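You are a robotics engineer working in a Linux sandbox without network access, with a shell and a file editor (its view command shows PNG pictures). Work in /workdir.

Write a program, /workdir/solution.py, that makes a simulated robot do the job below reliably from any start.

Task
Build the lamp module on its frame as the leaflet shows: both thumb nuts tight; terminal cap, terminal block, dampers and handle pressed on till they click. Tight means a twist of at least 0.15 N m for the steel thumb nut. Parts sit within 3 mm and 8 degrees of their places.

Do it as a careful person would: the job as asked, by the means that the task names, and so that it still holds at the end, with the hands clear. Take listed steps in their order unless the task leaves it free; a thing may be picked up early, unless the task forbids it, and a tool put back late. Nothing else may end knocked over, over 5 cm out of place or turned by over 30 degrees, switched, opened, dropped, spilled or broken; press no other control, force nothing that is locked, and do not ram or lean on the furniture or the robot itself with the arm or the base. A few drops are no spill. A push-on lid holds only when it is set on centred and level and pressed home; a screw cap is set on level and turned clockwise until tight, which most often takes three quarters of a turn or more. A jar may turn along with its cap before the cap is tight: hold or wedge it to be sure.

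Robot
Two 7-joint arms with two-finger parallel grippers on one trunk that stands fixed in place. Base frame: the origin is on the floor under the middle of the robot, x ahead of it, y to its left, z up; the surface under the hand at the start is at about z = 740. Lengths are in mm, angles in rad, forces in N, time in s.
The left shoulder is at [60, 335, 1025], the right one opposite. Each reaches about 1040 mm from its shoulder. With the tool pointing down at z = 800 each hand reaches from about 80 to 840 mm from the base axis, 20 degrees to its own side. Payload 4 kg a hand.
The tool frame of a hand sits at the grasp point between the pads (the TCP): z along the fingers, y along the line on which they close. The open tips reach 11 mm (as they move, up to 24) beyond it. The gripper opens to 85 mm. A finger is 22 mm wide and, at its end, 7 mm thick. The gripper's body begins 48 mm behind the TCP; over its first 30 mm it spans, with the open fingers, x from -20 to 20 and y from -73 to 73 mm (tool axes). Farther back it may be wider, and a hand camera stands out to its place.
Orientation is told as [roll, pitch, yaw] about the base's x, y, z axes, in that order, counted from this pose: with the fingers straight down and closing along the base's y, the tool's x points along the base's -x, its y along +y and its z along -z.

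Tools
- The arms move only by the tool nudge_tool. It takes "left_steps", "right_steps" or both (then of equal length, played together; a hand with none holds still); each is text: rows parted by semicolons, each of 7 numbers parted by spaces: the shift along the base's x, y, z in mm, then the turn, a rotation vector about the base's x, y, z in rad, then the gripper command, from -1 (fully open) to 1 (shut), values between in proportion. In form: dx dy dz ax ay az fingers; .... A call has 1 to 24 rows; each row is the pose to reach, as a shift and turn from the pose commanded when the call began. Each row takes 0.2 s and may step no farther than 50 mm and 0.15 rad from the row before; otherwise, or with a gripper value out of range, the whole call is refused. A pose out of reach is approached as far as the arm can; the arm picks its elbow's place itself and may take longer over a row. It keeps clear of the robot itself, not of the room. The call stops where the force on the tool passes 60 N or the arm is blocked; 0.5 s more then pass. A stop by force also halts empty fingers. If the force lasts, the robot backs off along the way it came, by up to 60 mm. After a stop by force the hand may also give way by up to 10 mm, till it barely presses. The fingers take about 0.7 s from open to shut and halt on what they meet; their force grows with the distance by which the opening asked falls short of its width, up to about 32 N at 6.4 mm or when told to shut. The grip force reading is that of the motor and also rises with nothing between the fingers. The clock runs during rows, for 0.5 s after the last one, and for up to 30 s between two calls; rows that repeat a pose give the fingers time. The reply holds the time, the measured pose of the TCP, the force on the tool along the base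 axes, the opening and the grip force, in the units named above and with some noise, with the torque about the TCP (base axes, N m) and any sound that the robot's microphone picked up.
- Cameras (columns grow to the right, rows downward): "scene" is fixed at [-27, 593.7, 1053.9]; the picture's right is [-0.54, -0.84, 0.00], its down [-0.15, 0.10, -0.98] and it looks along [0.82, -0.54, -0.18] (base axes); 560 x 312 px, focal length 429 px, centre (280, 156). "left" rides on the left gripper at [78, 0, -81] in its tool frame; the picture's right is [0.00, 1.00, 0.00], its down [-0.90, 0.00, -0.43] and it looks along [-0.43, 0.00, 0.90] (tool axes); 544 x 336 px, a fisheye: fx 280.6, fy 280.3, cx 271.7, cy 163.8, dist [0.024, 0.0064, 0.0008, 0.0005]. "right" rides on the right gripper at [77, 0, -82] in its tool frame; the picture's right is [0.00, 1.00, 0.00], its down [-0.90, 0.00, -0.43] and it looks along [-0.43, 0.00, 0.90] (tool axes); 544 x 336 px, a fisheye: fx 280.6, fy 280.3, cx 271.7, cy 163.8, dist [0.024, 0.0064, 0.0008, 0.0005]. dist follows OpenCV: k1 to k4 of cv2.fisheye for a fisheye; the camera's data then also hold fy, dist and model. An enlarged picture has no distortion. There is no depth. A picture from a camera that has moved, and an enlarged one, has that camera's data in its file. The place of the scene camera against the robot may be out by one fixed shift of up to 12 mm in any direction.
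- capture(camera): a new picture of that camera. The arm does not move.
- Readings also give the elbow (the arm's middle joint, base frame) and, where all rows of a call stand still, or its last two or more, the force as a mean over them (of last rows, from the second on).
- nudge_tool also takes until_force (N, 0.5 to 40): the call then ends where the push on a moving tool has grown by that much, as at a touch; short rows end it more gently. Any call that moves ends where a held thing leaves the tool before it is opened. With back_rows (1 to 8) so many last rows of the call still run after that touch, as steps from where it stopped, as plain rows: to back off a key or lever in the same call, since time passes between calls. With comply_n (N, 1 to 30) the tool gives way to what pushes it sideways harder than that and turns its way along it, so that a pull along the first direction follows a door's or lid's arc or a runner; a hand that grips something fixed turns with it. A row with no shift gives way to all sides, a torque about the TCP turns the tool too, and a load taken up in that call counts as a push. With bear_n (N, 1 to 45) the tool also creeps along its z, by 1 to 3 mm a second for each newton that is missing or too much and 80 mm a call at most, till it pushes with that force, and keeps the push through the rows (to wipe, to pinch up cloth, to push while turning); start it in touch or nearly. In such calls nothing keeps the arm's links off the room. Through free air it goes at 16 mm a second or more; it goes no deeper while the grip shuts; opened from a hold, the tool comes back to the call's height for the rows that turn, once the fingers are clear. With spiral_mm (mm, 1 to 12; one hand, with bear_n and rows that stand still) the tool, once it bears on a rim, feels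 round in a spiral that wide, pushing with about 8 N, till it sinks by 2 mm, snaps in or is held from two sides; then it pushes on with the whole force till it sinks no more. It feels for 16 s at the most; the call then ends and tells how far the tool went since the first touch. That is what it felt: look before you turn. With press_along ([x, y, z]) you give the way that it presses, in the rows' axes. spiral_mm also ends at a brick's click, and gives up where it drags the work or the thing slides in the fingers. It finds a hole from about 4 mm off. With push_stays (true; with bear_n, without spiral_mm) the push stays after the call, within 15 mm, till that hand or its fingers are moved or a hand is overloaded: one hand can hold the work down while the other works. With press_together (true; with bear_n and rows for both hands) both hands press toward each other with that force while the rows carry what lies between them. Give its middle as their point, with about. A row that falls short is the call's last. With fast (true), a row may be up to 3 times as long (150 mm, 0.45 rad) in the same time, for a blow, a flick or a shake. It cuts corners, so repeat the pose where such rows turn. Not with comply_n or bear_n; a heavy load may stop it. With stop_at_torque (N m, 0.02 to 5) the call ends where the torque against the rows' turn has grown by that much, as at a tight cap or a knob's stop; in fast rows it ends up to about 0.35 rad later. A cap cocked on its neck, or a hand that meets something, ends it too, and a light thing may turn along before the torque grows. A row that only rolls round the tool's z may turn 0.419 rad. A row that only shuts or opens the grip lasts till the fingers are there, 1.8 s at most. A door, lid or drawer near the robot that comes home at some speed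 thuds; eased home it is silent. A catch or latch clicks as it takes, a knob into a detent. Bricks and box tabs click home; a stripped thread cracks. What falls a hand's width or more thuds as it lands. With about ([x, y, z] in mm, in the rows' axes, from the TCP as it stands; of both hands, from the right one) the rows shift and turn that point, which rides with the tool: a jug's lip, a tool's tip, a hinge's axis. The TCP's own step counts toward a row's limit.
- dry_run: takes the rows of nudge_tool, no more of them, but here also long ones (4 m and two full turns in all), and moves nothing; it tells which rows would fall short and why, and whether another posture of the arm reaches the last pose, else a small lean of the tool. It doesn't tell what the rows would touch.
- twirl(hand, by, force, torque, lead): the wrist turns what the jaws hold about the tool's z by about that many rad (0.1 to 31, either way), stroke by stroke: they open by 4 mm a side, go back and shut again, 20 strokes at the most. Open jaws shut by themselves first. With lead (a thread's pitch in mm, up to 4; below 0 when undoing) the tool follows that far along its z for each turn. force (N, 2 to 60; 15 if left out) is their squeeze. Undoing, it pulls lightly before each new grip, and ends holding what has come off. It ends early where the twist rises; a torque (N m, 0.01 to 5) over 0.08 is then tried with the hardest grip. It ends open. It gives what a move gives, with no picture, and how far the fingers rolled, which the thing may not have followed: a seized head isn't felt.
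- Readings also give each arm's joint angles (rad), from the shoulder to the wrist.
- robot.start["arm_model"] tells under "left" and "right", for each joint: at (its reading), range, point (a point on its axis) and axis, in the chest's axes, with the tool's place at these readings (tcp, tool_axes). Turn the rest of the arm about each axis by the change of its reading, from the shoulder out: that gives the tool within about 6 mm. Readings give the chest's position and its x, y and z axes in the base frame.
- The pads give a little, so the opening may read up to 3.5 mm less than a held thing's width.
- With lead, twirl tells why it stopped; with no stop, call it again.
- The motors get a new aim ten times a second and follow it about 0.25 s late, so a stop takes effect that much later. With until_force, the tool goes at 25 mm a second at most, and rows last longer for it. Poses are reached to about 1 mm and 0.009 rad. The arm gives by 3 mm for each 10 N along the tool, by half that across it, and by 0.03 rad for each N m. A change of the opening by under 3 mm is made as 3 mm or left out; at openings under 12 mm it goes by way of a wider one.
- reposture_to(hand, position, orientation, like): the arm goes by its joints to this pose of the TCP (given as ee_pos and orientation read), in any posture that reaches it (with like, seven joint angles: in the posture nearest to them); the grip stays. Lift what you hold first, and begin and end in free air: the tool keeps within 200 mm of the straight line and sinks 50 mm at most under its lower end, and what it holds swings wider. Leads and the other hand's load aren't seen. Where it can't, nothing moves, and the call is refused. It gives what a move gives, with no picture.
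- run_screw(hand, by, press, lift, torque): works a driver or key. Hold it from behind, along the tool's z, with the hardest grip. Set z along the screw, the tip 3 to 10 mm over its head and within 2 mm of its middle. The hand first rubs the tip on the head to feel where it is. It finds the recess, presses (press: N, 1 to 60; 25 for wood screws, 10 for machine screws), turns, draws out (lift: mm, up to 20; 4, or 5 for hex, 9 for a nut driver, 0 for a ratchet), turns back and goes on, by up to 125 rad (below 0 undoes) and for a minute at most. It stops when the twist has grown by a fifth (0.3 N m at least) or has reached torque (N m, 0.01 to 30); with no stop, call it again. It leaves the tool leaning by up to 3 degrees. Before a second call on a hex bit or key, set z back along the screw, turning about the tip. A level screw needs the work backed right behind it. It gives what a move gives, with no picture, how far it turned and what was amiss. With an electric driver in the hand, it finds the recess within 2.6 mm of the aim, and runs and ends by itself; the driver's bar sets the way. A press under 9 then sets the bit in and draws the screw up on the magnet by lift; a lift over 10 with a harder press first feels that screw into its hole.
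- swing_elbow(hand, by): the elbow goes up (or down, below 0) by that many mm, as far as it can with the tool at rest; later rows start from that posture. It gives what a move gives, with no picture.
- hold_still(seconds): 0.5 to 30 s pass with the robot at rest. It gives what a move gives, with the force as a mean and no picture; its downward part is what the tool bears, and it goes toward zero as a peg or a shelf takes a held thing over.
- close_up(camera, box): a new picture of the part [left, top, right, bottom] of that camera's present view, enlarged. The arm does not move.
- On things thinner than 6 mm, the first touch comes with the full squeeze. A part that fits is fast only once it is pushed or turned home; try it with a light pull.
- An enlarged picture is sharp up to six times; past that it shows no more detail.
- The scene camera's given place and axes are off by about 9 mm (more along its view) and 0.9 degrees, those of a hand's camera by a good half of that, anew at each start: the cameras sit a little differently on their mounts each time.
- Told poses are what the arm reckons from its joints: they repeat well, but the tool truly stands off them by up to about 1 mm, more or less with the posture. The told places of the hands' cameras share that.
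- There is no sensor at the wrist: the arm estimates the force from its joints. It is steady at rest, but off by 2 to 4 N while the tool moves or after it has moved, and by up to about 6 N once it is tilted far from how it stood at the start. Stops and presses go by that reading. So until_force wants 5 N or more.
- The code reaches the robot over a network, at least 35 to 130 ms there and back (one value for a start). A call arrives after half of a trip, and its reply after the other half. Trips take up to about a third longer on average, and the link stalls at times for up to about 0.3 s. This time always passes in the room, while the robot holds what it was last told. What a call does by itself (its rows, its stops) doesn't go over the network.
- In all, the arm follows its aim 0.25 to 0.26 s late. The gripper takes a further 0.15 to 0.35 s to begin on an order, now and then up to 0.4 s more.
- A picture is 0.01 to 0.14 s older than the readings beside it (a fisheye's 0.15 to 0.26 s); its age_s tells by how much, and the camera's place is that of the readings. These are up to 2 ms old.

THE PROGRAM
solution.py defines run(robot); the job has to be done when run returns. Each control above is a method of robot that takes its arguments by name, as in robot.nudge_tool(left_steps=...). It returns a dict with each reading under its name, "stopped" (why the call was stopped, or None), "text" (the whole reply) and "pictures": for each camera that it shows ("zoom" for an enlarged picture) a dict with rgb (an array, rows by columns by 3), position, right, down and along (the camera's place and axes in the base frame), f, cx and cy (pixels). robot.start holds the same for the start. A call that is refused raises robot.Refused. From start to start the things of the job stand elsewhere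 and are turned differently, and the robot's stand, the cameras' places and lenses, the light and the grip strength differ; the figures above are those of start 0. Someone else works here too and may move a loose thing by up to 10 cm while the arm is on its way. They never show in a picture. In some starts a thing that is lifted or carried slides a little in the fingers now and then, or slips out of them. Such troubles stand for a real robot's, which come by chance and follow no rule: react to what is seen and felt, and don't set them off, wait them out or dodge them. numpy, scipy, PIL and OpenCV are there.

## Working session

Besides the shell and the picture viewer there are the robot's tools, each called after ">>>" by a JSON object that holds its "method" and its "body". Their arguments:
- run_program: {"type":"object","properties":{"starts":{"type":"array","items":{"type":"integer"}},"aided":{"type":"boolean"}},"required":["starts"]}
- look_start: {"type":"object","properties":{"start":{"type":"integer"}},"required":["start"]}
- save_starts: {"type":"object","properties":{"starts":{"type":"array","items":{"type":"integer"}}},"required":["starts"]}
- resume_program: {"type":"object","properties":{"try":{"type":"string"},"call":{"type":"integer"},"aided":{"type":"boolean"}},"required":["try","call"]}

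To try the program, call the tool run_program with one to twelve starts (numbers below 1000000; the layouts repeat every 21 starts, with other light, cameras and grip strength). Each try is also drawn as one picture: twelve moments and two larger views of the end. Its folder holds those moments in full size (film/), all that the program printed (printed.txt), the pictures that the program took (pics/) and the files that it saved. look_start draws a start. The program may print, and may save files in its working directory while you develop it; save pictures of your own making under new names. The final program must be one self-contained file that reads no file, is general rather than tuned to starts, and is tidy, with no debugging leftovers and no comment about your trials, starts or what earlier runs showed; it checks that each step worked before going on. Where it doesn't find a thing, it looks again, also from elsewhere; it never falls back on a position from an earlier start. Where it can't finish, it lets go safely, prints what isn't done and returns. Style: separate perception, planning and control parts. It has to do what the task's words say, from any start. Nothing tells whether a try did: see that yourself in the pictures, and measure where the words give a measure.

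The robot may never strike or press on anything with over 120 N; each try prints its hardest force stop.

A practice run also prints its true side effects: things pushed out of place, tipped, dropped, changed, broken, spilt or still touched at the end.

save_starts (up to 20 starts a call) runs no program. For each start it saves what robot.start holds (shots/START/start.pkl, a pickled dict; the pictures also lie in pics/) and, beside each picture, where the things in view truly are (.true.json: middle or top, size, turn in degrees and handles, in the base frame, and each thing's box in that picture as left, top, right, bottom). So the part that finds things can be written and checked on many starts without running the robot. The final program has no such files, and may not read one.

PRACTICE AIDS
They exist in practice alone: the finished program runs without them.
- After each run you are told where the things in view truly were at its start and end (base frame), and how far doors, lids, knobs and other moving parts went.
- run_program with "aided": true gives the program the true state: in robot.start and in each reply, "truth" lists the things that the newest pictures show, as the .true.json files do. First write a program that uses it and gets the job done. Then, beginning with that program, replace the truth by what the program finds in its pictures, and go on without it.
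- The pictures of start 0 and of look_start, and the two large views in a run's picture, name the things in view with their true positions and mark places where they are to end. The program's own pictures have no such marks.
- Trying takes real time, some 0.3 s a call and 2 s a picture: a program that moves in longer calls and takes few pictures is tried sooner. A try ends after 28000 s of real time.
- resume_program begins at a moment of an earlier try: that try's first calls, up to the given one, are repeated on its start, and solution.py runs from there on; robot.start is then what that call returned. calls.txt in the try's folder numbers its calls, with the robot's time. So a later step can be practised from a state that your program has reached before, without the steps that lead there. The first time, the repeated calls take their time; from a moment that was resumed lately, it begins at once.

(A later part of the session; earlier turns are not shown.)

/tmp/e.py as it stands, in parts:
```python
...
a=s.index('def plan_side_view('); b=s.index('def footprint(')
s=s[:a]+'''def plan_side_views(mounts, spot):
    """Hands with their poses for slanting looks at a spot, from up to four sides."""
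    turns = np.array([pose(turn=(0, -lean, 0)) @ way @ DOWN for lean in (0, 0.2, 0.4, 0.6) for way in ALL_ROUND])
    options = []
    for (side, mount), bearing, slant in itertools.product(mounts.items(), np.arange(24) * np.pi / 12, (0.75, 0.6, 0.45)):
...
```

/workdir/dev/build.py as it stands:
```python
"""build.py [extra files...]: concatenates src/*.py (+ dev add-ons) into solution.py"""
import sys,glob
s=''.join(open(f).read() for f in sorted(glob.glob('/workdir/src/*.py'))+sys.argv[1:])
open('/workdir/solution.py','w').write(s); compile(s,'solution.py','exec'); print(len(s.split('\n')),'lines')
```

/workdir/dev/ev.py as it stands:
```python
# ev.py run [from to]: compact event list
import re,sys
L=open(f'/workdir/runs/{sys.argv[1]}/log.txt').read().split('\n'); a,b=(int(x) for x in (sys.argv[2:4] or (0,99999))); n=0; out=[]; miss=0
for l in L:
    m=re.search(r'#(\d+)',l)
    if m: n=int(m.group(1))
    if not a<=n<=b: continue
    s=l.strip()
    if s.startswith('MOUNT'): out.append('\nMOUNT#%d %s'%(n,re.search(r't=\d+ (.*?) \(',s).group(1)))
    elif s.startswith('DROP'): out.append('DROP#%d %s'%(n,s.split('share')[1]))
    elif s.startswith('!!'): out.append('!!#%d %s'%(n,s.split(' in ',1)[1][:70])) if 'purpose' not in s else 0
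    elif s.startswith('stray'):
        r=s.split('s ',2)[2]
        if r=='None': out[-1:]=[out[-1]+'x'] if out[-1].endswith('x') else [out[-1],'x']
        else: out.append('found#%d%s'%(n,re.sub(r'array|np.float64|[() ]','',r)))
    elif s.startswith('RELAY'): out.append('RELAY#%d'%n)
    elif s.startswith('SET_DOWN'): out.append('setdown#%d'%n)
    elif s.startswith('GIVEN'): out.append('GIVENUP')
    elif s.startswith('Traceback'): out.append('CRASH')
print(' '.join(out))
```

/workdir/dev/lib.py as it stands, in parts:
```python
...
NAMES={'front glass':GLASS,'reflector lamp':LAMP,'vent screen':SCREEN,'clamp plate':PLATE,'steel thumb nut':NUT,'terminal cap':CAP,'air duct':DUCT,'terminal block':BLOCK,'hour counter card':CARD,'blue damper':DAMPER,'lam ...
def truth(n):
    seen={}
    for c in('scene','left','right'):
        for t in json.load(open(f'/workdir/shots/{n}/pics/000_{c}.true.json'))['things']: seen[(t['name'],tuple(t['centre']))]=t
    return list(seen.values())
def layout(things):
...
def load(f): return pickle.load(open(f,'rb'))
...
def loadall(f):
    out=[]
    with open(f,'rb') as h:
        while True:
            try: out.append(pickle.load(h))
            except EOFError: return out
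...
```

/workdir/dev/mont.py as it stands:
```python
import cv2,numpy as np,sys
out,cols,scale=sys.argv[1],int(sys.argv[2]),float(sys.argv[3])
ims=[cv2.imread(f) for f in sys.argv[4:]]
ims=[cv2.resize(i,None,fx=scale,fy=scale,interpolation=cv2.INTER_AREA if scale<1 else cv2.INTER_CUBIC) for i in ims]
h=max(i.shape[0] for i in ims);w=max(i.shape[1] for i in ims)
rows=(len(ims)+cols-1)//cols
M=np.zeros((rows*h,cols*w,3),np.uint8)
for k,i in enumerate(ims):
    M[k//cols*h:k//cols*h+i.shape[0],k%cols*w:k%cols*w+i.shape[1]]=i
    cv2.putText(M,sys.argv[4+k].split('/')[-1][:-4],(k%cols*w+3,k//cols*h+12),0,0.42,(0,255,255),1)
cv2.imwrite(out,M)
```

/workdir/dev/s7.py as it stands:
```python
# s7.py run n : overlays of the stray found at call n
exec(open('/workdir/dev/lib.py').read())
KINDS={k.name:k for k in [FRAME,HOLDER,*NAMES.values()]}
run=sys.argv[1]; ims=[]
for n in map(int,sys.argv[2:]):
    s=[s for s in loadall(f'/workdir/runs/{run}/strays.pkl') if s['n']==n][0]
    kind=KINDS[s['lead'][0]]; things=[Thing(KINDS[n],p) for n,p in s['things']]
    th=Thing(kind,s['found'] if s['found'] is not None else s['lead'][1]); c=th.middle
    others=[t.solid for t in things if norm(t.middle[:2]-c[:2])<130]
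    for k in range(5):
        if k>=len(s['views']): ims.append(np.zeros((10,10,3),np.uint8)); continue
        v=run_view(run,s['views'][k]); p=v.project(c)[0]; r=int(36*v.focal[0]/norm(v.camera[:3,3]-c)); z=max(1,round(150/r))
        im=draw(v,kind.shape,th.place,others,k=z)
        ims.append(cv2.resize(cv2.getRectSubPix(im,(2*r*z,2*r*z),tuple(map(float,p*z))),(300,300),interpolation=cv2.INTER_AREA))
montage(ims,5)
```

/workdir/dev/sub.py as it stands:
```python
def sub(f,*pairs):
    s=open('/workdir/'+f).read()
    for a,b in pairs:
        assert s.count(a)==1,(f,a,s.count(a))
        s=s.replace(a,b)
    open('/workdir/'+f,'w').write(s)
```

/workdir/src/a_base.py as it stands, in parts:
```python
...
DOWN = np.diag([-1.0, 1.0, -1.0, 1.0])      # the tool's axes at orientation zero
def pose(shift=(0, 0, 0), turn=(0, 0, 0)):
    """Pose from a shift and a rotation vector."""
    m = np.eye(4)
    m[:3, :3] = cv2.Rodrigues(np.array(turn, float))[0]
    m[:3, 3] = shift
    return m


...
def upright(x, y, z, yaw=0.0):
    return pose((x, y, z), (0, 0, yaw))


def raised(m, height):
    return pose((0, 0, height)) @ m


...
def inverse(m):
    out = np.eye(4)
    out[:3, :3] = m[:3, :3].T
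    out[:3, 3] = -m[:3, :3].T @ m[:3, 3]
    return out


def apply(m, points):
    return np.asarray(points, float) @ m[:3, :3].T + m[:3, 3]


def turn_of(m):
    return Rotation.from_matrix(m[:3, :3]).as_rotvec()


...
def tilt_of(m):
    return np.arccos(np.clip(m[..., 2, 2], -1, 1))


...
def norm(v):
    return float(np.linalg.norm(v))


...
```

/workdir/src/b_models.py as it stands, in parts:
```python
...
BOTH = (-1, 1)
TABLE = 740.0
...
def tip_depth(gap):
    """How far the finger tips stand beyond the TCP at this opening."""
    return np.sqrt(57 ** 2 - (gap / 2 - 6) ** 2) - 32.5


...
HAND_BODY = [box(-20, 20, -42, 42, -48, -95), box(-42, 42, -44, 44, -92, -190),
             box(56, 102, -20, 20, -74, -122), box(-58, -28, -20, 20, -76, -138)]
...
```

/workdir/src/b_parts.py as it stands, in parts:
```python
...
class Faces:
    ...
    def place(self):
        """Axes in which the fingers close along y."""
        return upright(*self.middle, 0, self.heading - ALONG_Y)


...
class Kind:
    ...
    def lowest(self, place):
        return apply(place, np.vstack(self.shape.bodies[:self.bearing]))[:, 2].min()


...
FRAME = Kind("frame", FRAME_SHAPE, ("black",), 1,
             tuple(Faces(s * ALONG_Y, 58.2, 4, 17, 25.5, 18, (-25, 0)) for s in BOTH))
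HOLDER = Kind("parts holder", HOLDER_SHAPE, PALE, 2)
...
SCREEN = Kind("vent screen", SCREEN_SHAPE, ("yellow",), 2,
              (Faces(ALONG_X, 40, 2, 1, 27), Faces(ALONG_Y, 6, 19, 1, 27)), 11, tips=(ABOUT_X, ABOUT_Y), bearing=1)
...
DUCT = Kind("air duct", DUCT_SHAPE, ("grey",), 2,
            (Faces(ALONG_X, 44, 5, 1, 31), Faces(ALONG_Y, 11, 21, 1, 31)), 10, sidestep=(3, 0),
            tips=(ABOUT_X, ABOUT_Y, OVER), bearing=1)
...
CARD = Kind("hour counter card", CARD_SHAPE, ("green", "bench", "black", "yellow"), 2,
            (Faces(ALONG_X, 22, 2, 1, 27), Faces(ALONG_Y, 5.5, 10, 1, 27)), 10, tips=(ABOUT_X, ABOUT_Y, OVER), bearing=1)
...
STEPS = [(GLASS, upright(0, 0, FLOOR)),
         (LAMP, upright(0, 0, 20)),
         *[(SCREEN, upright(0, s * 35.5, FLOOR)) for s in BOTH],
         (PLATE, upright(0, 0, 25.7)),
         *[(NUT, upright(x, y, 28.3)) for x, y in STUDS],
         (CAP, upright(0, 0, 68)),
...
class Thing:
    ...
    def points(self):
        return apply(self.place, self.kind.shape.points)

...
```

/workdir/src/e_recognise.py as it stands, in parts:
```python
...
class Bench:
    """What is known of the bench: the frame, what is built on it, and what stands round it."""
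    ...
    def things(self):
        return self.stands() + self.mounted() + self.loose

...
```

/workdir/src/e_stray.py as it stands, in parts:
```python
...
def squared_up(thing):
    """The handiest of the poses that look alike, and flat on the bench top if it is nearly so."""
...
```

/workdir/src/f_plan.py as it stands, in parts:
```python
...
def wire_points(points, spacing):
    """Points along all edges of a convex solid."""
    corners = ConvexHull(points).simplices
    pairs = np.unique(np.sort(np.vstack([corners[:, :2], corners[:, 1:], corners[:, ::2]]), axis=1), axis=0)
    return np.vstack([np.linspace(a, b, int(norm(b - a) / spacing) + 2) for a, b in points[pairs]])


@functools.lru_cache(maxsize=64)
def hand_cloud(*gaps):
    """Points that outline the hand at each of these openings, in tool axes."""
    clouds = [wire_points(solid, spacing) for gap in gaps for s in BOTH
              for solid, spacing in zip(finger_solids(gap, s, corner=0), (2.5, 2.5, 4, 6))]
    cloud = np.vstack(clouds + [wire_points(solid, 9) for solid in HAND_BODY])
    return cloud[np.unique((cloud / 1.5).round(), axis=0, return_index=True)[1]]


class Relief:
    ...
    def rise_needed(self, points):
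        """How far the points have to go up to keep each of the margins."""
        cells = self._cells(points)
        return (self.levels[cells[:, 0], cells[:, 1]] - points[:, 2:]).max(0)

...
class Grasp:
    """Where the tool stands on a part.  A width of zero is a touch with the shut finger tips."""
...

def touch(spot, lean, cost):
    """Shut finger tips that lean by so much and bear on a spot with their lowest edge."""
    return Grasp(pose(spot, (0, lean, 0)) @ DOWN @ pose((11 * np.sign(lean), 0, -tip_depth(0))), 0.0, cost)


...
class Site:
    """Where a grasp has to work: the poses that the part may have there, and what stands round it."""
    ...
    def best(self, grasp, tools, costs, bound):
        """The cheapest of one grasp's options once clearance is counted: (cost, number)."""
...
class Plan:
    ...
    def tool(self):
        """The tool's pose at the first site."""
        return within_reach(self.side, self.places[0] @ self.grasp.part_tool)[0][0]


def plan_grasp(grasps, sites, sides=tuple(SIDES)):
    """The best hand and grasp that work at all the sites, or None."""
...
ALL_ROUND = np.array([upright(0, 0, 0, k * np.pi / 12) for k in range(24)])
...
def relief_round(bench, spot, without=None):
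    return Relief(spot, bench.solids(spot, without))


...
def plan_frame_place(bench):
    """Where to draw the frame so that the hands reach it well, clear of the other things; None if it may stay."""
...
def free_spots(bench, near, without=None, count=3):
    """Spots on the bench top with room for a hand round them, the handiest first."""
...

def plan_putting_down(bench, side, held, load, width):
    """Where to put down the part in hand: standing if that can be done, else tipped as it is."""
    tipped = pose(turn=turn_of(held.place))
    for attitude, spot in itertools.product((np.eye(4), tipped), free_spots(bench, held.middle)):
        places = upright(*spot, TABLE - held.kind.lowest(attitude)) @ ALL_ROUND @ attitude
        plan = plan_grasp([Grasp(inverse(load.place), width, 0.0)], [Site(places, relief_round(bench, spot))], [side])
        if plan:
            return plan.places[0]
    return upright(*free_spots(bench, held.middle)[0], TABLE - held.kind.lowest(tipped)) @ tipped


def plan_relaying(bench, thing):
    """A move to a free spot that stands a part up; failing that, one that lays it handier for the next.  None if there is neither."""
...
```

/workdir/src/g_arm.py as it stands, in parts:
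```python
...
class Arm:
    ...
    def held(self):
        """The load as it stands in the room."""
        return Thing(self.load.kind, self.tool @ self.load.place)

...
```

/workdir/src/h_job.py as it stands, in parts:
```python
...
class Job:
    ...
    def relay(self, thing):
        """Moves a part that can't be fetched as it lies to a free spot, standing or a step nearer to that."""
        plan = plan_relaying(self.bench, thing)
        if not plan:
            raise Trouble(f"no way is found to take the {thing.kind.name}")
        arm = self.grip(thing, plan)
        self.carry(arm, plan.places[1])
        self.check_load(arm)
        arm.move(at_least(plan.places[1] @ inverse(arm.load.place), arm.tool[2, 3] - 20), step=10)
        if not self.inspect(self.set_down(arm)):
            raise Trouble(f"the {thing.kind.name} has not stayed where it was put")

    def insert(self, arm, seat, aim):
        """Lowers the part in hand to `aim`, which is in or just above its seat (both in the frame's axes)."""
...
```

```bash
cd /workdir && export OMP_NUM_THREADS=1; python3 - <<'E'
import sys; sys.path.insert(0,'/workdir/dev')
from sub import sub
sub('src/f_plan.py',
('''def touch(spot, lean, cost):
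''','''def pinches(thing):
    """Grasps on any piece of a part that stands out, however it lies.  The fingers close along one of its axes."""
    kind = thing.kind
    cloud = thinned(np.vstack([wire_points(body, 1.0) for body in kind.shape.bodies[:kind.bearing]]) - kind.centre, 0.6)
    ways = [*ALL_ROUND[::1 if kind.is_round else 6], *[pose(turn=(s * np.pi / 2, 0, 0)) for s in BOTH]]
    for way, lean in itertools.product(ways, np.arange(36) * np.pi / 18):
        axes = pose(kind.centre) @ way @ pose(turn=(0, lean, 0))
        slope = abs((thing.place @ axes)[2, 1])
        if tilt_of(thing.place @ axes @ DOWN) > 0.8:
            continue
        x, y, z = (cloud @ axes[:3, :3]).T
        for across, depth in itertools.product(np.arange(x.min() - 6, x.max() + 6, 3), (2.5, 4, 6, 8, 11, 14)):
            tip = z[np.abs(x - across) < 10.5].min() + depth
            between, round_about = ((np.abs(x - across) < 10.5 + more) & (z < tip - 0.3 + more) for more in (0, 1.5))
            low, high = y[between].min(), y[between].max()
            if not 2.5 < high - low < 70 or np.ptp(y[round_about]) > high - low + 0.7 or depth * slope > 3.5:
                continue
            ends = np.array([np.column_stack([x, z])[between & (np.abs(y - side) < 0.3)].mean(0) for side in (low, high)])
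            if norm(ends[0] - ends[1]) < 2 + 0.15 * (high - low):
                yield Grasp(axes @ pose((across, (low + high) / 2, tip - tip_depth(high - low))), round(high - low, 1),
                            (norm(ends.mean(0)) / 15) ** 2 + 12 / (tip - ends[:, 1].max()) ** 0.5 + (slope / 0.4) ** 2)


def touch(spot, lean, cost):
'''),
('''@functools.lru_cache(maxsize=64)
def hand_cloud(*gaps):''','''def thinned(points, spacing):
    return points[np.unique((points / spacing).round(), axis=0, return_index=True)[1]]


@functools.lru_cache(maxsize=64)
def hand_cloud(*gaps):'''),
('''    cloud = np.vstack(clouds + [wire_points(solid, 9) for solid in HAND_BODY])
    return cloud[np.unique((cloud / 1.5).round(), axis=0, return_index=True)[1]]
''','''    return thinned(np.vstack(clouds + [wire_points(solid, 9) for solid in HAND_BODY]), 1.5)
'''),
('''def plan_putting_down(bench, side, held, load, width):
    """Where to put down the part in hand: standing if that can be done, else tipped as it is."""
    tipped = pose(turn=turn_of(held.place))
    for attitude, spot in itertools.product((np.eye(4), tipped), free_spots(bench, held.middle)):
        places = upright(*spot, TABLE - held.kind.lowest(attitude)) @ ALL_ROUND @ attitude
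        plan = plan_grasp([Grasp(inverse(load.place), width, 0.0)], [Site(places, relief_round(bench, spot))], [side])
        if plan:
            return plan.places[0]
    return upright(*free_spots(bench, held.middle)[0], TABLE - held.kind.lowest(tipped)) @ tipped
''','''def resting_sites(bench, thing):
    """Sites at free spots where a part may be put down: first standing, then tipped as it is."""
    for attitude, spot in itertools.product((np.eye(4), pose(turn=turn_of(thing.place))), free_spots(bench, thing.middle, thing)):
        yield Site(upright(*spot, TABLE - thing.kind.lowest(attitude)) @ ALL_ROUND @ attitude, relief_round(bench, spot, thing))


def plan_putting_down(bench, side, held, load, width):
    """Where to put down the part in hand."""
    for site in resting_sites(bench, held):
        plan = plan_grasp([Grasp(inverse(load.place), width, 0.0)], [site], [side])
        if plan:
            return plan.places[0]
    return site.places[0]


def plan_freeing(bench, thing):
    """A move that takes a part from a tight corner to a free spot, or None."""
    pick = Site(thing.place[None], relief_round(bench, thing.middle, thing), is_pick=True)
    grasps = list(pinches(thing))
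    return next(filter(None, (plan_grasp(grasps, [pick, site]) for site in resting_sites(bench, thing))), None) if grasps else None
'''))
sub('src/h_job.py',('plan = plan_relaying(self.bench, thing)\n','plan = plan_relaying(self.bench, thing) or plan_freeing(self.bench, thing)\n'))
E
cat > dev/p4.py <<'E'
# p4.py: saved stuck cases -> plan_freeing
exec(open('/workdir/dev/lib.py').read())
KINDS={k.name:k for k in [FRAME,HOLDER,*NAMES.values()]}
import re
def cases():
    for d in sorted(glob.glob('/workdir/runs/02[14]*/')+glob.glob('/workdir/runs/0[3-9]*/')+glob.glob('/workdir/runs/02[7-9]*/')):
        try: L=open(d+'log.txt').read(); S=loadall(d+'strays.pkl')
        except: continue
        seen=set()
        for m in re.finditer(r'TROUBLE #(\d+) in relay: no way is found to take the (.*)',L):
            c=[s for s in S if s['n']<=int(m.group(1)) and s['found'] is not None and s['lead'][0]==m.group(2)]
            if c and c[-1]['n'] not in seen: seen.add(c[-1]['n']); yield d.split('/')[-2],c[-1]
if __name__=='__main__':
  for run,s in cases():
    b=Bench(); things=[Thing(KINDS[n],p) for n,p in s['things']]; th=Thing(KINDS[s['lead'][0]],s['found'])
    b.frame=things[0]; b.loose=things[1:]+[th]; t0=time.time()
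    r=plan_relaying(b,th); t1=time.time(); n=len(list(pinches(th))); t2=time.time(); p=plan_freeing(b,th)
    print(run,s['n'],th.kind.name,apply(inverse(b.frame.place),th.middle).round(),'tilt %.0f'%np.degrees(tilt_of(th.place)),'relay',bool(r),'n',n,'%.0f %.0f %.0fs'%(t1-t0,t2-t1,time.time()-t2),
      p and '%s w%.1f c%.1f gc%.1f tooltilt %.0f end tilt %.0f'%(p.side,p.grasp.width,p.cost,p.grasp.cost,np.degrees(tilt_of(p.tool@DOWN)),np.degrees(tilt_of(p.places[1]))),flush=True)
E
python3 dev/p4.py
```

```text
021_start48 959 thumb nut [  1. -11.  20.] tilt 26 relay False n 8189 38 1 52s None
021_start48 1225 thumb nut [-8. -8. 21.] tilt 43 relay False n 4275 3 1 30s None
021_start48 1323 thumb nut [-8. -8. 22.] tilt 39 relay False n 4983 3 1 33s None
021_start48 1666 terminal block [332. 300.  14.] tilt 164 relay True n 2616 2 0 1s None
021_start48 2080 terminal block [162. 263.  23.] tilt 172 relay True n 2846 2 0 1s right w15.0 c6.4 gc5.5 tooltilt 38 end tilt 172
021_start49 503 thumb nut [  3. -13.  16.] tilt 175 relay False n 11373 0 1 46s None
021_start49 601 thumb nut [ 7. -1. 27.] tilt 81 relay False n 2839 2 1 23s None
021_start49 699 thumb nut [ 7. -1. 27.] tilt 82 relay False n 2839 2 1 22s None
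021_start55 305 clamp plate [ 2.  5. 42.] tilt 22 relay False n 3117 5 0 1s right w34.8 c7.8 gc7.2 tooltilt 18 end tilt 0
021_start55 586 thumb nut [-1. -7. 15.] tilt 62 relay False n 2886 1 1 13s None
021_start55 722 thumb nut [ 2.  2. 33.] tilt 73 relay False n 3183 1 1 17s None
021_start55 858 thumb nut [-9. -1. 32.] tilt 40 relay False n 4502 2 1 23s None
021_start55 1267 thumb nut [-5.  8. 16.] tilt 119 relay False n 3415 1 1 10s None
021_start55 1384 thumb nut [  6. -10.  18.] tilt 71 relay False n 2967 1 1 16s None
021_start55 1482 thumb nut [-7.  4. 25.] tilt 78 relay False n 2886 1 1 17s None
024_start79 653 hour counter card [223.  86.  13.] tilt 90 relay False n 2168 1 0 3s right w28.0 c5.7 gc5.3 tooltilt 35 end tilt 90
```

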